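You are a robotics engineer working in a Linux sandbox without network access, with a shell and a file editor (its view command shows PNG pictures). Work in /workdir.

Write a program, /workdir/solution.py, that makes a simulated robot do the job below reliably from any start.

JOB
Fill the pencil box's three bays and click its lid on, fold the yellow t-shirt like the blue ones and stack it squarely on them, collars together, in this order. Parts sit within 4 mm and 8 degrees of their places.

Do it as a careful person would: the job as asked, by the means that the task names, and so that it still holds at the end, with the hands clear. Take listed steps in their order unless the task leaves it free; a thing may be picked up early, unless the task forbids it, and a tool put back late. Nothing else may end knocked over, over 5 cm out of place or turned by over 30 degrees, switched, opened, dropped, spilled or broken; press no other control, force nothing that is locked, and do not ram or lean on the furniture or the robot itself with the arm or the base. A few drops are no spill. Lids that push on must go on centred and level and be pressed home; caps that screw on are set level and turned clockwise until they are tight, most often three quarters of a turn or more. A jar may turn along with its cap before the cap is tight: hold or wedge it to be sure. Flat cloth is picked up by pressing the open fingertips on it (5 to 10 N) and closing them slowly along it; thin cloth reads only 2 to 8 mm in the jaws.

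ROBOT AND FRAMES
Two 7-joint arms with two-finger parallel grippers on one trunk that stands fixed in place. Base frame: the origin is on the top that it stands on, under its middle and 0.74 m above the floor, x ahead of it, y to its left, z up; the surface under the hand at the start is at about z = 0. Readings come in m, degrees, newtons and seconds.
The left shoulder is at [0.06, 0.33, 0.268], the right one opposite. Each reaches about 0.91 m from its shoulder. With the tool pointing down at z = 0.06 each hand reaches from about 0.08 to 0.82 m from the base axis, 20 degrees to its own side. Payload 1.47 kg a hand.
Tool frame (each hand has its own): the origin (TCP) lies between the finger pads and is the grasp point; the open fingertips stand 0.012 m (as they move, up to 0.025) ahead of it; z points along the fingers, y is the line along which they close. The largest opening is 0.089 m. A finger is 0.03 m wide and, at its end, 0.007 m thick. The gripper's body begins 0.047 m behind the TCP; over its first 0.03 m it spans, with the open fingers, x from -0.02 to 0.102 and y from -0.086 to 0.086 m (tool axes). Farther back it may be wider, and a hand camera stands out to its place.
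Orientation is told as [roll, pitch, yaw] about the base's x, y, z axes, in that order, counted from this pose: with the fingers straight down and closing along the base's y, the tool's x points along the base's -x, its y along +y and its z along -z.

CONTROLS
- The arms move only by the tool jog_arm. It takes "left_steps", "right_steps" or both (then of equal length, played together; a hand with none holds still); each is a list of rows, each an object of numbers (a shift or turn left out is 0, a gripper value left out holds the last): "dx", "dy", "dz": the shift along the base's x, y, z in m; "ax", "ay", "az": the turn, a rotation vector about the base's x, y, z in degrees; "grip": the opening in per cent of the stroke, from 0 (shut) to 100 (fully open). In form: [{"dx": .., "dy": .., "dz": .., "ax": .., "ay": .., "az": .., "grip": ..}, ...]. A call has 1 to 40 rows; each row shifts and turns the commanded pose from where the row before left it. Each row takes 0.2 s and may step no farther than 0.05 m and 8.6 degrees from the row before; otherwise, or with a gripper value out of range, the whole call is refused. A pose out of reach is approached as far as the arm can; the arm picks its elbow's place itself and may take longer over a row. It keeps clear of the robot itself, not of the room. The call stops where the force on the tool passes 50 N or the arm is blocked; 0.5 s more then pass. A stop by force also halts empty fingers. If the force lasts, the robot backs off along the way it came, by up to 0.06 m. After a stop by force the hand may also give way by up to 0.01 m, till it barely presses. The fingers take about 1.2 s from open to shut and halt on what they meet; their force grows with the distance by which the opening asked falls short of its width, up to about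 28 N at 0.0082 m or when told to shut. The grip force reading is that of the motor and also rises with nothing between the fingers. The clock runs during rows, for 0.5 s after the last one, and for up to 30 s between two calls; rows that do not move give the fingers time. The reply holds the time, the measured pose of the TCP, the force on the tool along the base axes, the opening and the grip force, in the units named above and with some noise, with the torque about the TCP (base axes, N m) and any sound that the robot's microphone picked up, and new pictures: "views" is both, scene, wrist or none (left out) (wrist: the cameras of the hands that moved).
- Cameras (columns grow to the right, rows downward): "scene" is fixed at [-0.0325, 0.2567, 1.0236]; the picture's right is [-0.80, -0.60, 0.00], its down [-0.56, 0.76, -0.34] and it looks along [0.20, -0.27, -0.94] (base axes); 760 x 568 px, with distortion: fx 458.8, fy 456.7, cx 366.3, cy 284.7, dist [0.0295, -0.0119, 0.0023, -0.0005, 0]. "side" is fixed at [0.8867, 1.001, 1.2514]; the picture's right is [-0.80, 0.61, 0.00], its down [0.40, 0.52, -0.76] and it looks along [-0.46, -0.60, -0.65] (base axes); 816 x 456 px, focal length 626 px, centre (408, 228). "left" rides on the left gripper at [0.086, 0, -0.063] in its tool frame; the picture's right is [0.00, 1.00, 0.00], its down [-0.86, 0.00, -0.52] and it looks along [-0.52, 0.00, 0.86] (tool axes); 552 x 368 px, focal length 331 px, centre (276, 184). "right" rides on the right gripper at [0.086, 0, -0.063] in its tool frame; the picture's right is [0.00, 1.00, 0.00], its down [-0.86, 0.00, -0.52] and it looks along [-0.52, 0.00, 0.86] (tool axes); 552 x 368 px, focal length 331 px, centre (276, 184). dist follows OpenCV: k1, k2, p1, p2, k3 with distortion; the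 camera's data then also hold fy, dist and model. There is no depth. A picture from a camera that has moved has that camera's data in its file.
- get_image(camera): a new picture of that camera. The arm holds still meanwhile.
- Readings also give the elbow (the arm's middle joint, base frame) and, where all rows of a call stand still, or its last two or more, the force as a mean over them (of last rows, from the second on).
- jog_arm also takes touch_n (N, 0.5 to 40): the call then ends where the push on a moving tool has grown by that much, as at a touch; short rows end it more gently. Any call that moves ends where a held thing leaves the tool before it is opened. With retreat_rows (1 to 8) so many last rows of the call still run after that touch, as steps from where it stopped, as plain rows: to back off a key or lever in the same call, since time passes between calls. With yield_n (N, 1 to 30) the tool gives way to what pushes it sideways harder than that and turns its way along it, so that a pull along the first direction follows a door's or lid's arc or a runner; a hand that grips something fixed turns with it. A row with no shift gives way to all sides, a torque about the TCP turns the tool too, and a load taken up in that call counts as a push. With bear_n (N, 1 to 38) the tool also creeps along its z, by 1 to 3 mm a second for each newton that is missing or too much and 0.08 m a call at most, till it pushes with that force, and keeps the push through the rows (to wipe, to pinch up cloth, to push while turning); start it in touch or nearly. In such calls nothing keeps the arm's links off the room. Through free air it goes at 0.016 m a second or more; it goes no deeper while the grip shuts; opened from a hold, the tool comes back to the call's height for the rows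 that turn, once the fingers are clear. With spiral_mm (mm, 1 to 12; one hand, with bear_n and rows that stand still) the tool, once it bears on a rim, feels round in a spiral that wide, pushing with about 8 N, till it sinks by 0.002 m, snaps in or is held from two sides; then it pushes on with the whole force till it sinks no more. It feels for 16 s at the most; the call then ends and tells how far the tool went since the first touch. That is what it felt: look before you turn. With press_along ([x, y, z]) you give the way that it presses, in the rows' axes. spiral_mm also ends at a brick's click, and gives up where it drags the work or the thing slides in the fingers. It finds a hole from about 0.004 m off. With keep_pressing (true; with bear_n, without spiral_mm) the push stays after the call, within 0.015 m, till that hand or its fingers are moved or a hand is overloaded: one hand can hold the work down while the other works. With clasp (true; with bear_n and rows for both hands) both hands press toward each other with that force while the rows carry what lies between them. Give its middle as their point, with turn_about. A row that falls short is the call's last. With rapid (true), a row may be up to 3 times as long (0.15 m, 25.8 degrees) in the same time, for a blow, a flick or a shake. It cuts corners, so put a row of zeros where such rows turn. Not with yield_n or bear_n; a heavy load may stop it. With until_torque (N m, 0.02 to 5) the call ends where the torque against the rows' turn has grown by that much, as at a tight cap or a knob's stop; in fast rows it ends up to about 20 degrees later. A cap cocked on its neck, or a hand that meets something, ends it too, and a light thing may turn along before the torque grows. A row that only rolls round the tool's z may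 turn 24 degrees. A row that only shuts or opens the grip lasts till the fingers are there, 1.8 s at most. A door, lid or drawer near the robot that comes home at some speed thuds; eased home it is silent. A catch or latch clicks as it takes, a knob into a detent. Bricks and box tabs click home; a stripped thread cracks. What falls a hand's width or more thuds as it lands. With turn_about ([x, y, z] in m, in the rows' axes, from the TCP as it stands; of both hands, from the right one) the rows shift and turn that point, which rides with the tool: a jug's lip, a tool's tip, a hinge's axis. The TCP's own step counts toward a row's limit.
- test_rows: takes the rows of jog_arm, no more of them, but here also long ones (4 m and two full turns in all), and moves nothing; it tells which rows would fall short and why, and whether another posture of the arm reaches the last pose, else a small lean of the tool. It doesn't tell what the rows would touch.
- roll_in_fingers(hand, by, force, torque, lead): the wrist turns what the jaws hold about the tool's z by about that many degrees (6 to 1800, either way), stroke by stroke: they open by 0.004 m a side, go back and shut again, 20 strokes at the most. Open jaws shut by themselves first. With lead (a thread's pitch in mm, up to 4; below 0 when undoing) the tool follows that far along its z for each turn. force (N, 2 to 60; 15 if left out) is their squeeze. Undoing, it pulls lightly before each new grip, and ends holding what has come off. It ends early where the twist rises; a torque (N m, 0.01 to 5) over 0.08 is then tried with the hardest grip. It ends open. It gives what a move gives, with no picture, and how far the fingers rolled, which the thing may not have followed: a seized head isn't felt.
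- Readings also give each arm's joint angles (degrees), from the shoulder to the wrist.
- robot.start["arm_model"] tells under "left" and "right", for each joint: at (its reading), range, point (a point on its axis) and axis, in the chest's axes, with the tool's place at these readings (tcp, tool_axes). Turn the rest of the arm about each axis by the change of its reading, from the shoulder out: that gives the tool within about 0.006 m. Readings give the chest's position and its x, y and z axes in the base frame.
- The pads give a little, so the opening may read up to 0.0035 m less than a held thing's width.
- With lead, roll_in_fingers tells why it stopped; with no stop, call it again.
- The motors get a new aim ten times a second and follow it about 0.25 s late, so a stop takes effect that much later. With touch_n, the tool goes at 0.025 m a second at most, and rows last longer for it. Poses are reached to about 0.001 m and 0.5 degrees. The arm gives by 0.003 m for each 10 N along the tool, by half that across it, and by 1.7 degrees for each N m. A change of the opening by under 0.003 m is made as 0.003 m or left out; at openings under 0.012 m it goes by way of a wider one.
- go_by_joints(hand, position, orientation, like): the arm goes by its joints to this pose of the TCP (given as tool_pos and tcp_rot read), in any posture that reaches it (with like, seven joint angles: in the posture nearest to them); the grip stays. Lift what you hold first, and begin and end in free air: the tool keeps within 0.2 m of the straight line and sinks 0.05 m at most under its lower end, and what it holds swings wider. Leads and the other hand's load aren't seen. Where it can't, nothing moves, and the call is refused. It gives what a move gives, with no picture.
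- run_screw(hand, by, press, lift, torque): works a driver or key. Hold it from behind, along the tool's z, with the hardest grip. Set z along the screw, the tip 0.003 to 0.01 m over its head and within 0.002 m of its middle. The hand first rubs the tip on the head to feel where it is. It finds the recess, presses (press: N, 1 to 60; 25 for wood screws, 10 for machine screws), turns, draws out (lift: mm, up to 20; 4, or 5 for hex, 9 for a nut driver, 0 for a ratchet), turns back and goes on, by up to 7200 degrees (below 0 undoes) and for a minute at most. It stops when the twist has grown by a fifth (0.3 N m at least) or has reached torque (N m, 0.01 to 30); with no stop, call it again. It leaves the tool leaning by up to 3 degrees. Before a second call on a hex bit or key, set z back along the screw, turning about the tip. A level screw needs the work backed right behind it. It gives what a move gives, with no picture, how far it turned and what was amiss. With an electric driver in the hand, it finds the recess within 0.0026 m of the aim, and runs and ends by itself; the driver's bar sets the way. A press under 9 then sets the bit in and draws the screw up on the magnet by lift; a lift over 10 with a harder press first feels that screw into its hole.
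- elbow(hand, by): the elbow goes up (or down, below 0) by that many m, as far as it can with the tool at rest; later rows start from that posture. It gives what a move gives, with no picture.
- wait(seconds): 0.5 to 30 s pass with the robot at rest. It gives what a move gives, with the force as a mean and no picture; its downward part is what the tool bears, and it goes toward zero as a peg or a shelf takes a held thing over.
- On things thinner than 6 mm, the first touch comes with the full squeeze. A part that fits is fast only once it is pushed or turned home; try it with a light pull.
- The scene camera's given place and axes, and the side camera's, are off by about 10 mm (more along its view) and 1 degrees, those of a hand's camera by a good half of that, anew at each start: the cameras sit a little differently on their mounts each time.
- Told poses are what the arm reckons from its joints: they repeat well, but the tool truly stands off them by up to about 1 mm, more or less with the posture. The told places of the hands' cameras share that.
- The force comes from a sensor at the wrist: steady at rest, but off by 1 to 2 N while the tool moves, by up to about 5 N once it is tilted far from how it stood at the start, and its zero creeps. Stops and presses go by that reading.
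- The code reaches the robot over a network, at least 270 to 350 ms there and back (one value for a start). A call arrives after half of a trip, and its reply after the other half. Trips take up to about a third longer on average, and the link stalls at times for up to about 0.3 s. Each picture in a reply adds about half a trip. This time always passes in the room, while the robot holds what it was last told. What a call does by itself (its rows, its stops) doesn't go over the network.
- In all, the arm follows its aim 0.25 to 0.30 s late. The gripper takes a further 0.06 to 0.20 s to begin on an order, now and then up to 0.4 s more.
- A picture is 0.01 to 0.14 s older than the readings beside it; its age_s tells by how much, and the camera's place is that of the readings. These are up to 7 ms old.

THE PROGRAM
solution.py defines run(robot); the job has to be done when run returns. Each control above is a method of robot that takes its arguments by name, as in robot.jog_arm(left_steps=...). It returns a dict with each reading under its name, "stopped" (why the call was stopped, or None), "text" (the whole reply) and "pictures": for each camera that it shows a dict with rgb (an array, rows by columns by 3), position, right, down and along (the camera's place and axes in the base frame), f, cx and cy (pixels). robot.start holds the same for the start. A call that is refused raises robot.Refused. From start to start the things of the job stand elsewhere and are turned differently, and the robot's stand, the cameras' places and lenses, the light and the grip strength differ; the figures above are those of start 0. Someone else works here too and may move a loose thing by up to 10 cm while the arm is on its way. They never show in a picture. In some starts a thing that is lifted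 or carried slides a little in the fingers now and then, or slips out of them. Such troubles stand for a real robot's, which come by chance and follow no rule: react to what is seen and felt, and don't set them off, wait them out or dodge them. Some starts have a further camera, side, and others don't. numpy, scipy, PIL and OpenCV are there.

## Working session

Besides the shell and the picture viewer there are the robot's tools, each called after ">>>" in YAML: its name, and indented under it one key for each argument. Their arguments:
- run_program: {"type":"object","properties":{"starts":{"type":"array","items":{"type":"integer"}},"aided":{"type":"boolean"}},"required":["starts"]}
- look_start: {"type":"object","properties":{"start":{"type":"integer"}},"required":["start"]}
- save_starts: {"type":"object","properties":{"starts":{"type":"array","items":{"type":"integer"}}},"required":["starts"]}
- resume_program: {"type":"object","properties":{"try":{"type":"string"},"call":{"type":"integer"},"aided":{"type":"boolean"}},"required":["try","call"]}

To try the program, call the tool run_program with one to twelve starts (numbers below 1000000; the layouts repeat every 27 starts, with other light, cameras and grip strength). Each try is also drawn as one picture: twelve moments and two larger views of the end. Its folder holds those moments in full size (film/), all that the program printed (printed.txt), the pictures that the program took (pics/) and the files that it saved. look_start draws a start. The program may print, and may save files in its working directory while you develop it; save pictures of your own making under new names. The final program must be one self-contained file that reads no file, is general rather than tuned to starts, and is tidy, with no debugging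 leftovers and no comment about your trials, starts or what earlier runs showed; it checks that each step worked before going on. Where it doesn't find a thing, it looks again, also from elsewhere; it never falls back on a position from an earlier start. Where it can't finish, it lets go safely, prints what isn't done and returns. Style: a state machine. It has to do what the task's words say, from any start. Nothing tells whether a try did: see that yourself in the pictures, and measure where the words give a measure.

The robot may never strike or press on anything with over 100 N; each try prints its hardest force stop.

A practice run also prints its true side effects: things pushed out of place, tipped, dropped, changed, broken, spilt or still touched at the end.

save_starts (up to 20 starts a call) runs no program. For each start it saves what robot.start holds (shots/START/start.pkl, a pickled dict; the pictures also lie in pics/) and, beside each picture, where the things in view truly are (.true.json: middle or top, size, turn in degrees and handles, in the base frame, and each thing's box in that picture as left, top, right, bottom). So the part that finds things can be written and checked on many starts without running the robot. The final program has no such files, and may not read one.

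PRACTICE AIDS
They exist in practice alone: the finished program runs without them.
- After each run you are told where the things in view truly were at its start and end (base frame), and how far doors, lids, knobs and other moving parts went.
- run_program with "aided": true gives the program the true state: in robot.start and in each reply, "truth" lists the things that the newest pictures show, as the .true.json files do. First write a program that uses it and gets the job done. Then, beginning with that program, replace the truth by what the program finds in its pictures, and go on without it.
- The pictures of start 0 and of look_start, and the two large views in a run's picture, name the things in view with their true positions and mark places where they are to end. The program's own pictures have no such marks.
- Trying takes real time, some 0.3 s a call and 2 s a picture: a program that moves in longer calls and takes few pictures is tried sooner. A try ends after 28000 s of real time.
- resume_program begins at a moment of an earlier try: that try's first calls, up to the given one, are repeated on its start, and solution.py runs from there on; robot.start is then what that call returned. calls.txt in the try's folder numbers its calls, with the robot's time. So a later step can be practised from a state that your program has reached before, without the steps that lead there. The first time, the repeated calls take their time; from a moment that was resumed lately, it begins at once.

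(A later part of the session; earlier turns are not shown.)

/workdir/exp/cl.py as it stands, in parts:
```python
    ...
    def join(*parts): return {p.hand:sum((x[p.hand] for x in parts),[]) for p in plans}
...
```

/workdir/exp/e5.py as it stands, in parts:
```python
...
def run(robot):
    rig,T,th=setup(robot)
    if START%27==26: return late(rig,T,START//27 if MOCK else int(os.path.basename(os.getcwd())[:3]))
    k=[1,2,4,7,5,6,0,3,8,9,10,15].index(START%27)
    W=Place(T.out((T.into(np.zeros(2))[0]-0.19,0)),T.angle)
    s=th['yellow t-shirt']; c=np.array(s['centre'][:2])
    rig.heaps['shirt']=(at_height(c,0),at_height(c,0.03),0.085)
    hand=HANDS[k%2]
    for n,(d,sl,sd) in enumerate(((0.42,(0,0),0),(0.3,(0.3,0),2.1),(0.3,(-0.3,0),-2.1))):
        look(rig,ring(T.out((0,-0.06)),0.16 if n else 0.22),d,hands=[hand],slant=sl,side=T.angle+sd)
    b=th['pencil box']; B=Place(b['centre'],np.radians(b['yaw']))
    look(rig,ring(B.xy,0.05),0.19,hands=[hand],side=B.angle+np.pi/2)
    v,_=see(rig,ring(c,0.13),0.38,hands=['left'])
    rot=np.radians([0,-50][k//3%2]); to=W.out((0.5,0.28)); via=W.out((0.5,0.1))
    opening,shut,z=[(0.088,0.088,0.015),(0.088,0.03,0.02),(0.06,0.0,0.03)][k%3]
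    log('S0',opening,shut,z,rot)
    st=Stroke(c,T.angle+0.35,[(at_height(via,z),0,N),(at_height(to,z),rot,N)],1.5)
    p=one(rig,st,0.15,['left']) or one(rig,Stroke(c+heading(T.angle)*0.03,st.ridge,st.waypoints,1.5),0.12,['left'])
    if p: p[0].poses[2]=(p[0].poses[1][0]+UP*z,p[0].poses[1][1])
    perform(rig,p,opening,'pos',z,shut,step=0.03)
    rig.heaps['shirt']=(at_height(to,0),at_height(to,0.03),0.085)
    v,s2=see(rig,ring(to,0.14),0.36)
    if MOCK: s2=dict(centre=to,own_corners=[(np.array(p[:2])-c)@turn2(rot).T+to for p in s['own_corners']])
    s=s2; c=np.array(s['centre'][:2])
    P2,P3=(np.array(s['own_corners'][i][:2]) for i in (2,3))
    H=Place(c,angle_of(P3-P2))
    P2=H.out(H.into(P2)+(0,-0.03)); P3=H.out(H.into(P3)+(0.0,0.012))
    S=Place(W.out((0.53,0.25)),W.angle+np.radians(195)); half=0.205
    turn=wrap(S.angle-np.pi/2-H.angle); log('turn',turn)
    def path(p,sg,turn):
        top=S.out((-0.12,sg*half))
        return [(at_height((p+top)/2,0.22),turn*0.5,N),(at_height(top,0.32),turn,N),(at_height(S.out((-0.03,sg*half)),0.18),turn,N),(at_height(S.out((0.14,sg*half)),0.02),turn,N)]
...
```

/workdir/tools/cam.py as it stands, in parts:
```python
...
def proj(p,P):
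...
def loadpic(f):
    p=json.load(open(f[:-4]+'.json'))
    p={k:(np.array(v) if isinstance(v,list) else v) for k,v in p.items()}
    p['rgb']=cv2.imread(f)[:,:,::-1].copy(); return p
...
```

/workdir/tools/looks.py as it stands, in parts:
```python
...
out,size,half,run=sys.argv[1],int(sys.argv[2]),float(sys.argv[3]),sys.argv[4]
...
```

View /workdir/view/a.png

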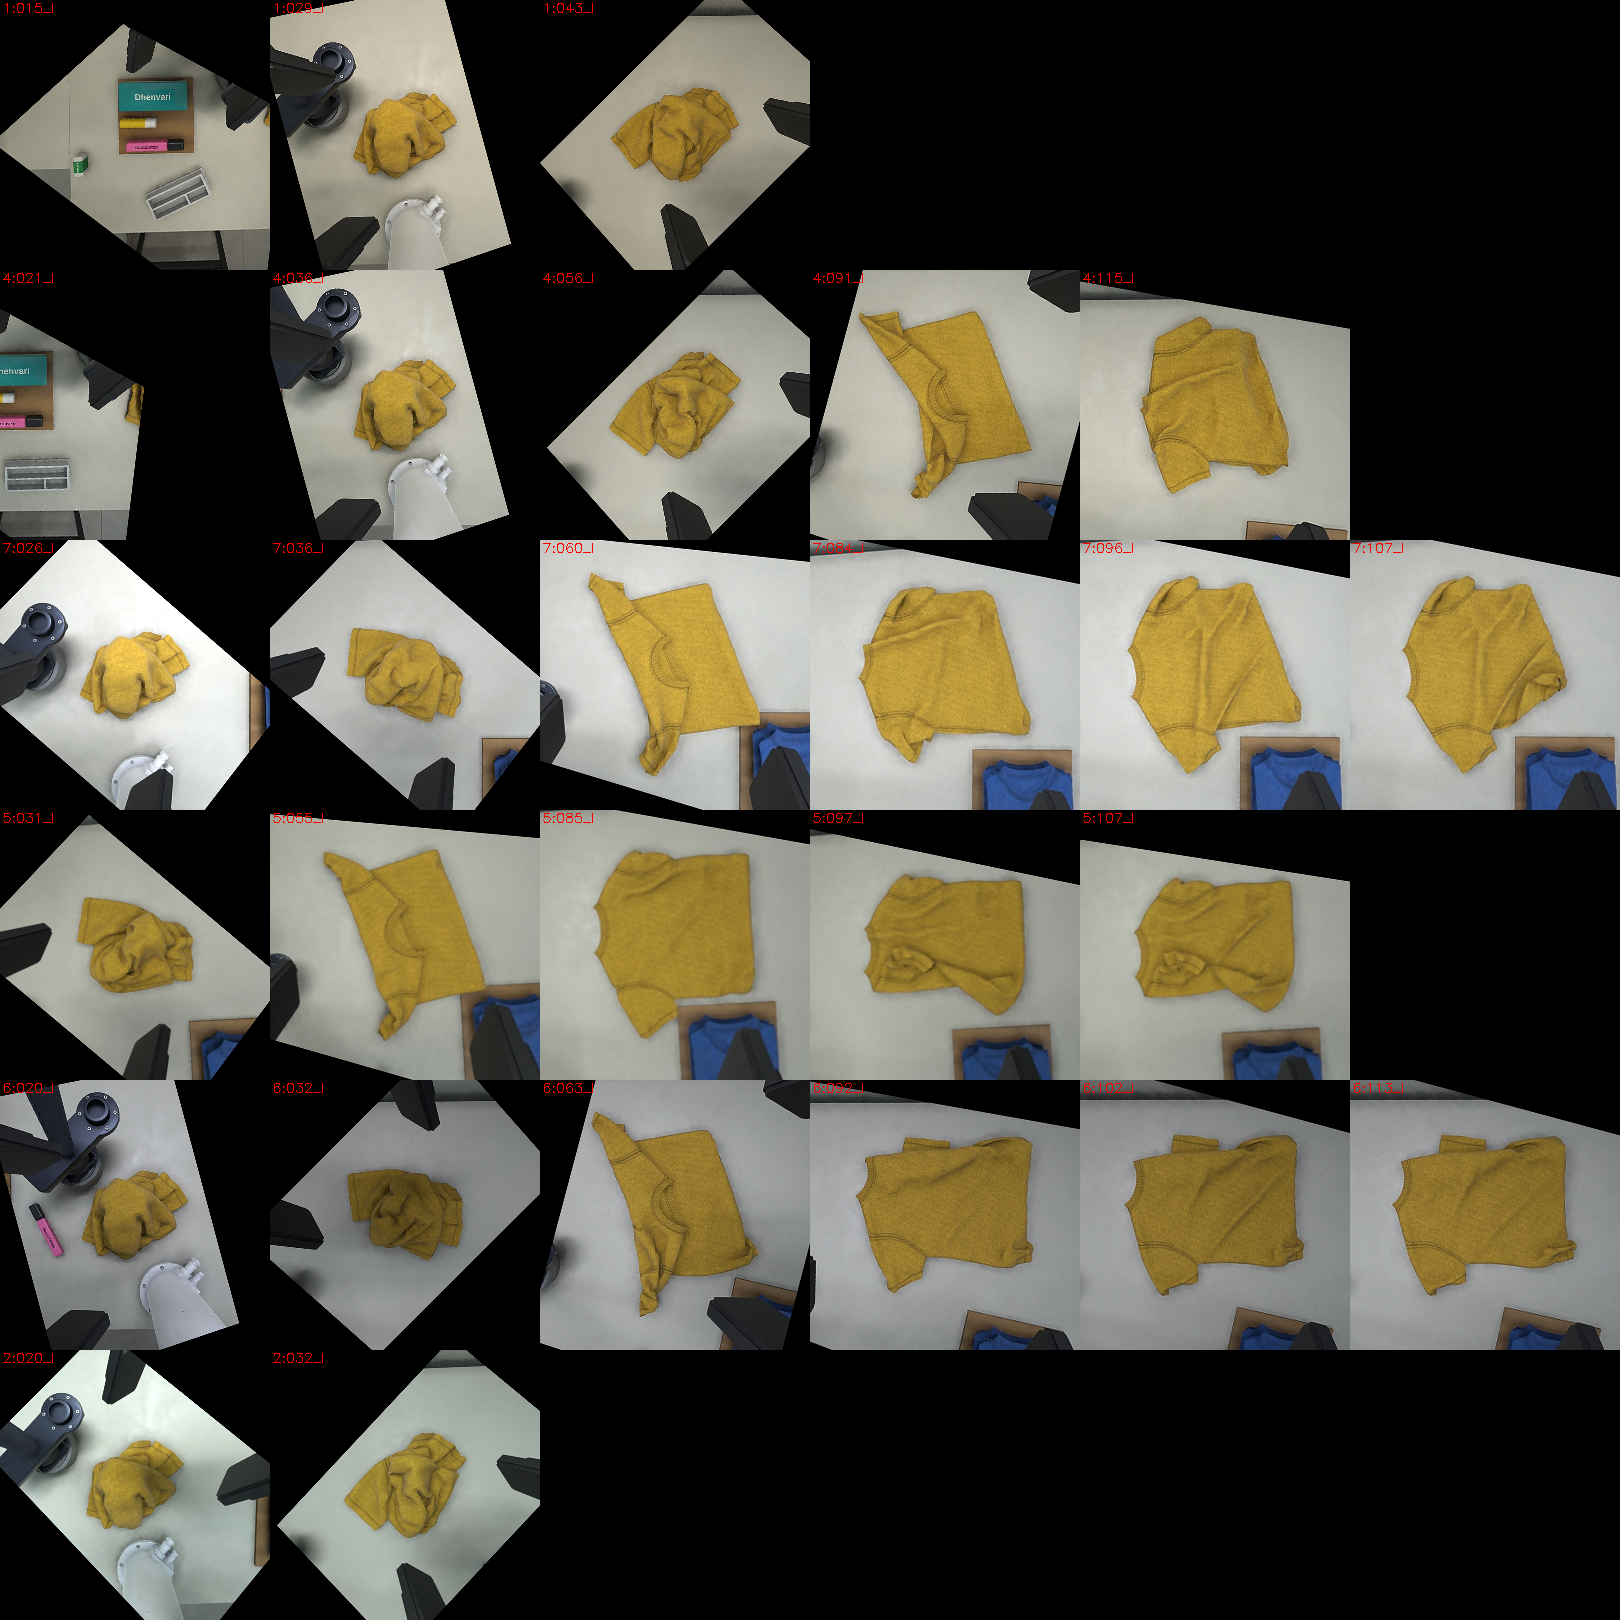

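View /workdir/view/b.png

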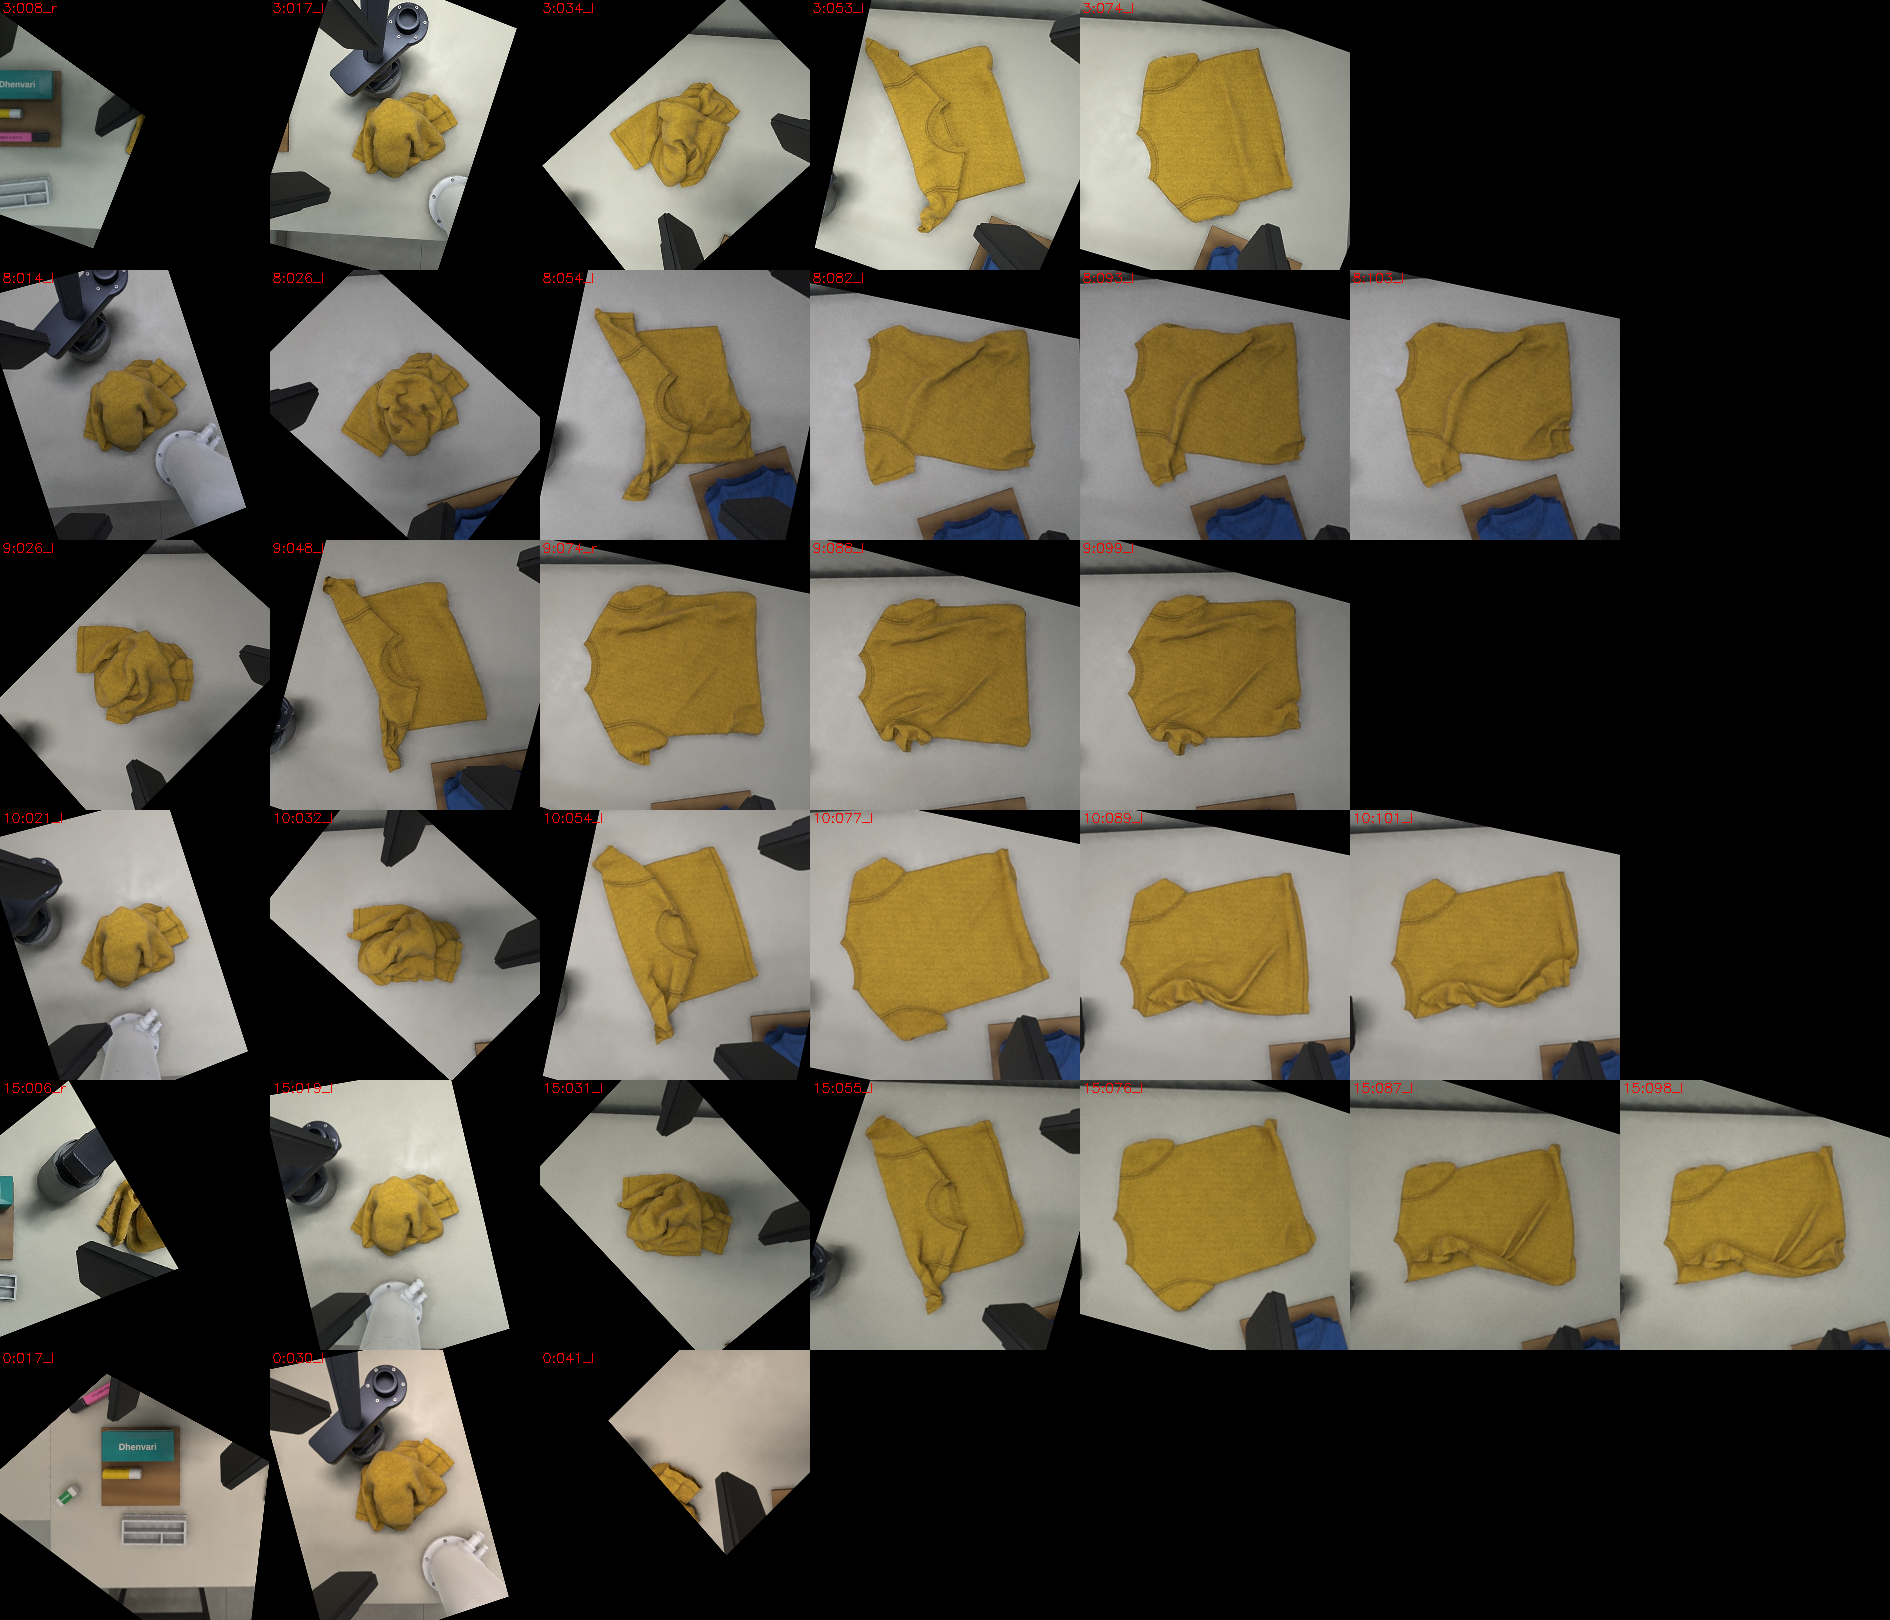

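```bash
cd /workdir && cat > tools/calls.py <<'E'
import pickle,glob,numpy as np
def calls(d):
    h=open(d+'/calls.pkl','rb'); out=[]
    while True:
        try: out.append(pickle.load(h))
        except EOFError: return out
E
cat > tools/pinch.py <<'E'
import sys; sys.path.insert(0,'/workdir/tools')
from calls import *
for d in sys.argv[1:]:
    C=calls(d); line=d.split('/')[-1]
    for i,(c,a,r) in enumerate(C):
        if c!='jog_arm': continue
        hs=[h for h in('left','right') if h+'_steps' in a and any(x.get('grip')==0 for x in a[h+'_steps'])]
        if not hs: continue
        line+='\n   %s %.1fs'%('bear' if 'bear_n' in a else 'pos ',r['time_s']-C[i-1][2].get('time_s',0))
        for h in hs:
            ws=[]
            for c2,a2,r2 in C[i:i+8]:
                if c2!='jog_arm': continue
                if ws and any(x.get('grip',0)>0 for x in a2.get(h+'_steps',[])): break
                ws.append('%.1f'%(r2[h+'_gripper_width']*1000)+('!' if r2['stopped'] else ''))
            p=C[i-1][2]
            line+=' | %s F %.0f>%.0f z %.1f>%.1f w %s'%(h[0],p[h+'_wrist_force'][2],r[h+'_wrist_force'][2],p[h+'_tool_pos'][2]*1e3,r[h+'_tool_pos'][2]*1e3,' '.join(ws))
    print(line)
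E
python3 tools/pinch.py runs/009_start{4,7,5,6,3,8,9,10,15} runs/01[01]*; python3 tools/looks.py view/a.png 300 0.24 '010' 26; python3 tools/looks.py view/b.png 300 0.24 '011' 26; python3 - <<'E'
import cv2,numpy as np,glob
r=[]
for n,f in (('010','a'),('011','b')):
    a=cv2.imread(f'/workdir/view/{f}.png'); s=cv2.imread(sorted(glob.glob(f'/workdir/runs/{n}_start26/pics/*side.png'))[-1])
    r.append(np.hstack([a,cv2.resize(s,(537,300))]))
cv2.imwrite('/workdir/view/a.png',np.vstack(r))
E
```

```text
009_start4
   pos  2.7s | l F 1>1 z 57.3>57.5 w 9.2 9.2
   pos  6.7s | l F 4>4 z 26.5>27.3 w 2.1 2.1 1.7 | r F 0>0 z 28.3>28.4 w 2.7 2.7 2.7
   pos  6.6s | l F 8>10 z 27.8>28.7 w 5.3 4.4 4.0 | r F 6>6 z 28.3>28.4 w 2.1 2.1 2.1
009_start7
   pos  6.7s | l F 6>6 z 26.5>27.4 w 3.1 3.1 3.1 | r F 3>4 z 26.6>27.5 w 3.5 3.5 3.5
   bear 11.3s | l F 10>7 z 31.3>34.1 w 3.5 3.1 3.1 | r F 5>7 z 29.1>28.7 w 2.0 2.0 2.0
   bear 7.2s | l F 3>8 z 27.5>27.8 w 6.2 5.1
   bear 2.8s | l F 5>6 z 28.4>28.4 w 3.9 3.9
009_start5
   pos  6.6s | l F 4>5 z 25.5>26.3 w 2.3 2.0 2.0 | r F 2>3 z 26.5>27.0 w 3.6 3.6 3.6
   pos  6.7s | l F 17>16 z 29.0>29.6 w 4.3 4.0 4.0 | r F 8>7 z 28.5>28.7 w 6.8 4.3 4.3
   pos  6.7s | l F 10>11 z 26.4>26.8 w 5.2 3.2
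   pos  2.7s | l F 14>14 z 30.7>31.0 w 3.6 3.2
009_start6
   pos  3.5s | l F 2>2 z 57.2>57.3 w 10.0 9.2
   pos  6.9s | l F 4>4 z 26.1>27.0 w 3.0 2.2 2.2 | r F 3>4 z 25.7>26.6 w 3.7 3.3 3.3
   bear 7.3s | l F 5>7 z 28.7>28.7 w 4.1 4.1 4.1 | r F 4>7 z 29.4>29.6 w 7.0 6.3 6.3
   bear 7.1s | l F 3>5 z 27.0>27.3 w 4.8 4.4
   bear 3.3s | l F 4>7 z 28.8>28.4 w 4.1 3.7
009_start3
   pos  6.7s | l F 3>4 z 25.5>26.2 w 2.0 2.0 2.0 | r F 3>5 z 26.3>26.9 w 3.6 3.6 3.6
   bear 7.1s | l F 6>7 z 29.3>30.0 w 4.8 4.4 4.4 | r F 5>7 z 29.4>29.1 w 4.8 4.0 4.0
009_start8
   pos  2.6s | l F 2>2 z 57.8>57.9 w 8.4 8.4
   pos  6.7s | l F 3>4 z 29.2>29.9 w 2.8 2.5 2.5 | r F -1>-1 z 27.6>28.1 w 2.5 2.5 2.5
   pos  6.8s | l F 17>20 z 29.4>31.0 w 3.7 3.7 3.7 | r F 7>7 z 28.5>29.1 w 6.5 4.3 4.3
   pos  6.6s | l F 10>9 z 27.2>27.7 w 4.7 4.0
   pos  6.6s | l F 11>8 z 27.8>27.9 w 3.1 2.8
009_start9
   pos  6.9s | l F 3>4 z 26.6>27.3 w 3.1 2.8 1.9 | r F 3>3 z 26.1>26.7 w 2.5 2.5 2.5
   bear 3.7s | l F 8>8 z 28.4>28.8 w 4.0 3.7 3.7 | r F 4>7 z 28.8>28.9 w 6.5 5.9 5.9
   bear 6.9s | l F 7>6 z 28.2>28.7 w 6.5 5.9
   bear 7.3s | l F 6>7 z 29.2>29.3 w 4.3 3.1
009_start10
   pos  6.7s | l F 4>5 z 26.4>27.3 w 3.2 2.7 2.7 | r F 4>4 z 26.4>27.3 w 3.2 3.2 3.2
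   pos  7.2s | l F 9>9 z 26.6>26.9 w 5.3 4.7 4.7 | r F 5>5 z 26.8>27.1 w 4.0 4.0 4.0
   pos  2.4s | l F 15>12 z 30.3>30.8 w 6.7 6.7
   pos  6.5s | l F 8>7 z 27.0>26.7 w 3.2 3.2
009_start15
   pos  3.4s | l F 1>1 z 58.0>57.7 w 10.0 9.2
   pos  7.1s | l F 3>4 z 26.4>26.9 w 3.3 3.3 3.3 | r F 4>6 z 26.7>27.5 w 5.9 3.0 3.0
   bear 7.3s | l F 3>6 z 27.9>28.0 w 5.6 3.7 3.7 | r F 2>8 z 27.9>27.7 w 4.8 4.4 3.3
   bear 2.9s | l F 6>8 z 29.4>30.0 w 5.6 5.2
   bear 6.9s | l F 3>7 z 28.5>28.0 w 3.7 3.0
010_start26
   bear 6.4s | r F 1>8 z 34.3>32.3 w 4.5 4.0
   bear 3.5s | l F 1>6 z 37.5>33.1 w 5.6 5.1 5.1
011_start26
   bear 7.3s | r F 0>7 z 30.9>29.2 w 5.1 2.4
   bear 7.3s | r F 1>7 z 40.0>35.4 w 5.6 5.1 5.1
```

View /workdir/view/a.png

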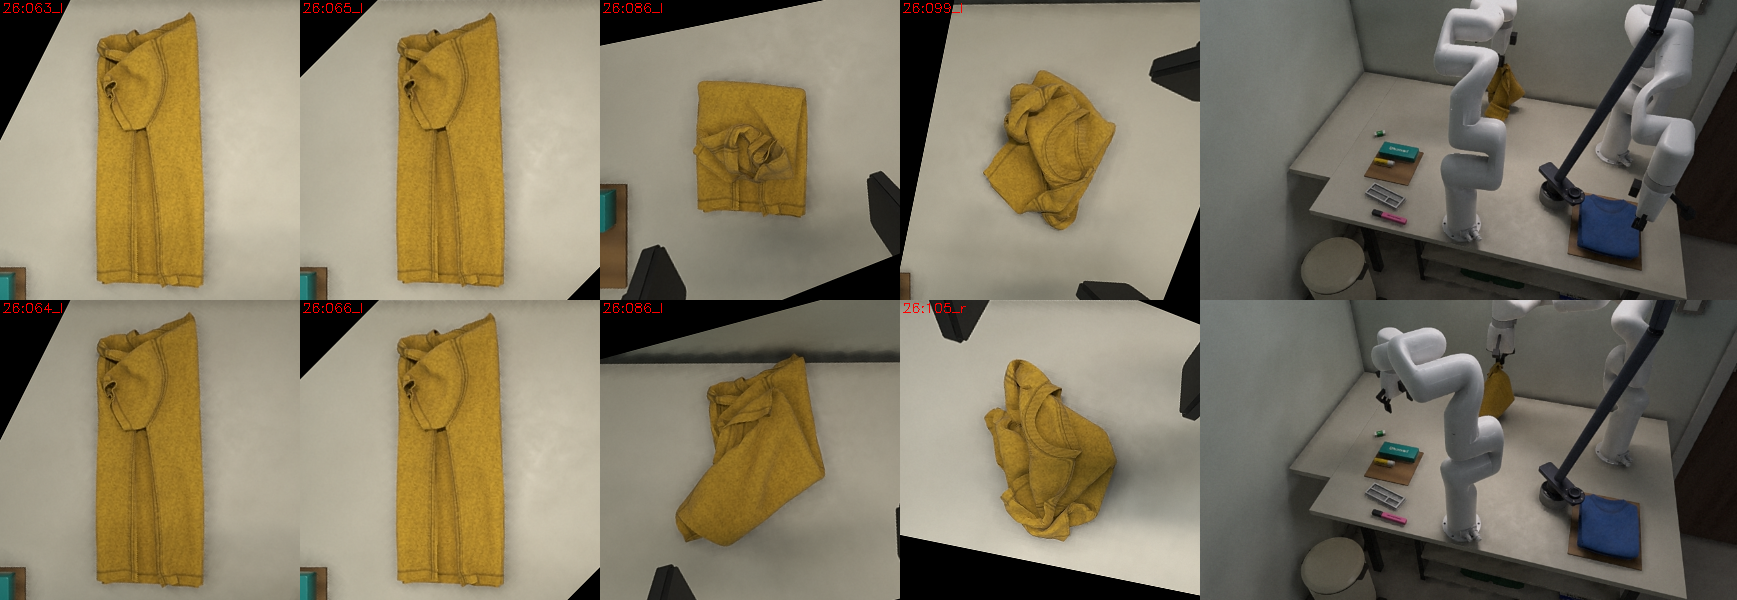

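```bash
cd /workdir && cat > tools/shots.py <<'E'
import sys,glob,os,cv2,numpy as np
sys.path.insert(0,'/workdir/tools')
from cam import *
from calls import calls
def shots(d):
    """[(file, picture, truth dict)] for the get_image calls of hand cameras"""
    C=[(a['camera'],r) for c,a,r in calls(d) if c=='get_image' and a['camera'] in('left','right')]
    F=[f for f in sorted(glob.glob(d+'/pics/*_left.png')+glob.glob(d+'/pics/*_right.png')) if not os.path.exists(f.rsplit('_',1)[0]+'_scene.png')]
    return [(f,loadpic(f),{t['name']:t for t in r.get('truth',[])}) for f,(h,r) in zip(F[len(F)-len(C):],C)]
def plan_view(p,c,a,half,size,z=0.004):
    R=np.array([[np.cos(a),-np.sin(a)],[np.sin(a),np.cos(a)]])
    X,Y=np.meshgrid(np.linspace(-half,half,size),np.linspace(half,-half,size))
    W=np.stack([X,Y],-1)@R.T+c
    uv=proj(p,np.dstack([W,0*X+z])).astype(np.float32)-0.5
    im=cv2.remap(p['rgb'],uv[...,0],uv[...,1],cv2.INTER_CUBIC)[:,:,::-1].copy()
    def px(P):
        q=(np.array(P[:2])-c)@R; return int((q[0]+half)/2/half*size),int((half-q[1])/2/half*size)
    return im,px
def tile(ims,cols,out):
    while len(ims)%cols: ims.append(ims[0]*0)
    cv2.imwrite(out,np.vstack([np.hstack(ims[k:k+cols]) for k in range(0,len(ims),cols)]))
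E
python3 - <<'E'
import sys; sys.path.insert(0,'/workdir/tools')
from shots import *
ims=[]
for s in (1,2,4,7,5,9,3,10):
    f,p,t=shots(f'/workdir/runs/009_start{s}')[5]; y=t['yellow t-shirt']; C=np.array(y['own_corners'])
    d=C[2]-C[3]
    im,px=plan_view(p,(C[2,:2]+C[3,:2])/2,np.arctan2(d[1],d[0]),0.17,440)
    for k,P in enumerate(list(C)+[y['neck']]): cv2.circle(im,px(P),3,(255,0,0),1); cv2.putText(im,str(k),px(P),0,.4,(255,0,0))
    cv2.putText(im,str(s),(3,14),0,.5,(0,0,255)); ims.append(im)
tile(ims,4,'/workdir/view/a.png')
E
python3 - <<'E'
import sys; sys.path.insert(0,'/workdir/tools')
from calls import *
np.set_printoptions(suppress=True,linewidth=200)
for s in (1,2):
    C=calls(f'/workdir/runs/009_start{s}')
    for c,a,r in C[-4:]:
        if c=='go_by_joints': print(s,a['hand'],np.round(a['position'],2),np.round(a['like']),np.round(r[a['hand']+'_joint angles']),r['time_s'])
        else: print(s,c,np.round(r.get('right_joint angles',0)))
E
```

```text
1 jog_arm [ 14.  -5. 130. 135.  34.  44.   2.]
1 right [-0.43  0.01  0.78] [ -2.   7. 149.  84.  -3.  13. -18.] [  3.   7. 145.  84.  -5.  13. -16.] 110.3
1 right [-0.25 -0.26  1.06] [ 17.  16. 162.  54.  11.  24.  -2.] [ 18.  16. 161.  59.   8.  25.   0.] 112.4
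1 right [0.37 0.27 0.7 ] [ -0.  49.  98.  89. -15. -15.  22.] [ 18.  18. 159.  62.   7.  27.  -1.] 113.7
2 left [-0.39  0.33  0.2 ] [123.  -4.  56. 124.   3.  58.  63.] [120.  -4.  59. 124.   4.  58.  63.] 55.3
2 right [0.14 0.18 0.56] [ -22.   26.  115.   84.   -1.   72. -135.] [ -20.   28.  115.   84.   -4.   72. -133.] 59.5
2 right [0.01 0.01 0.68] [ 10.  70. 128.  91.  25.  80. -74.] [-14.  27. 100.  86.  72. 113. -98.] 62.0
2 right [-0.19 -0.29  0.44] [ -9.  57. 153. 138.  33.  86. -74.] [ -9.  39. 120. 109.  60. 111. -98.] 63.7
```

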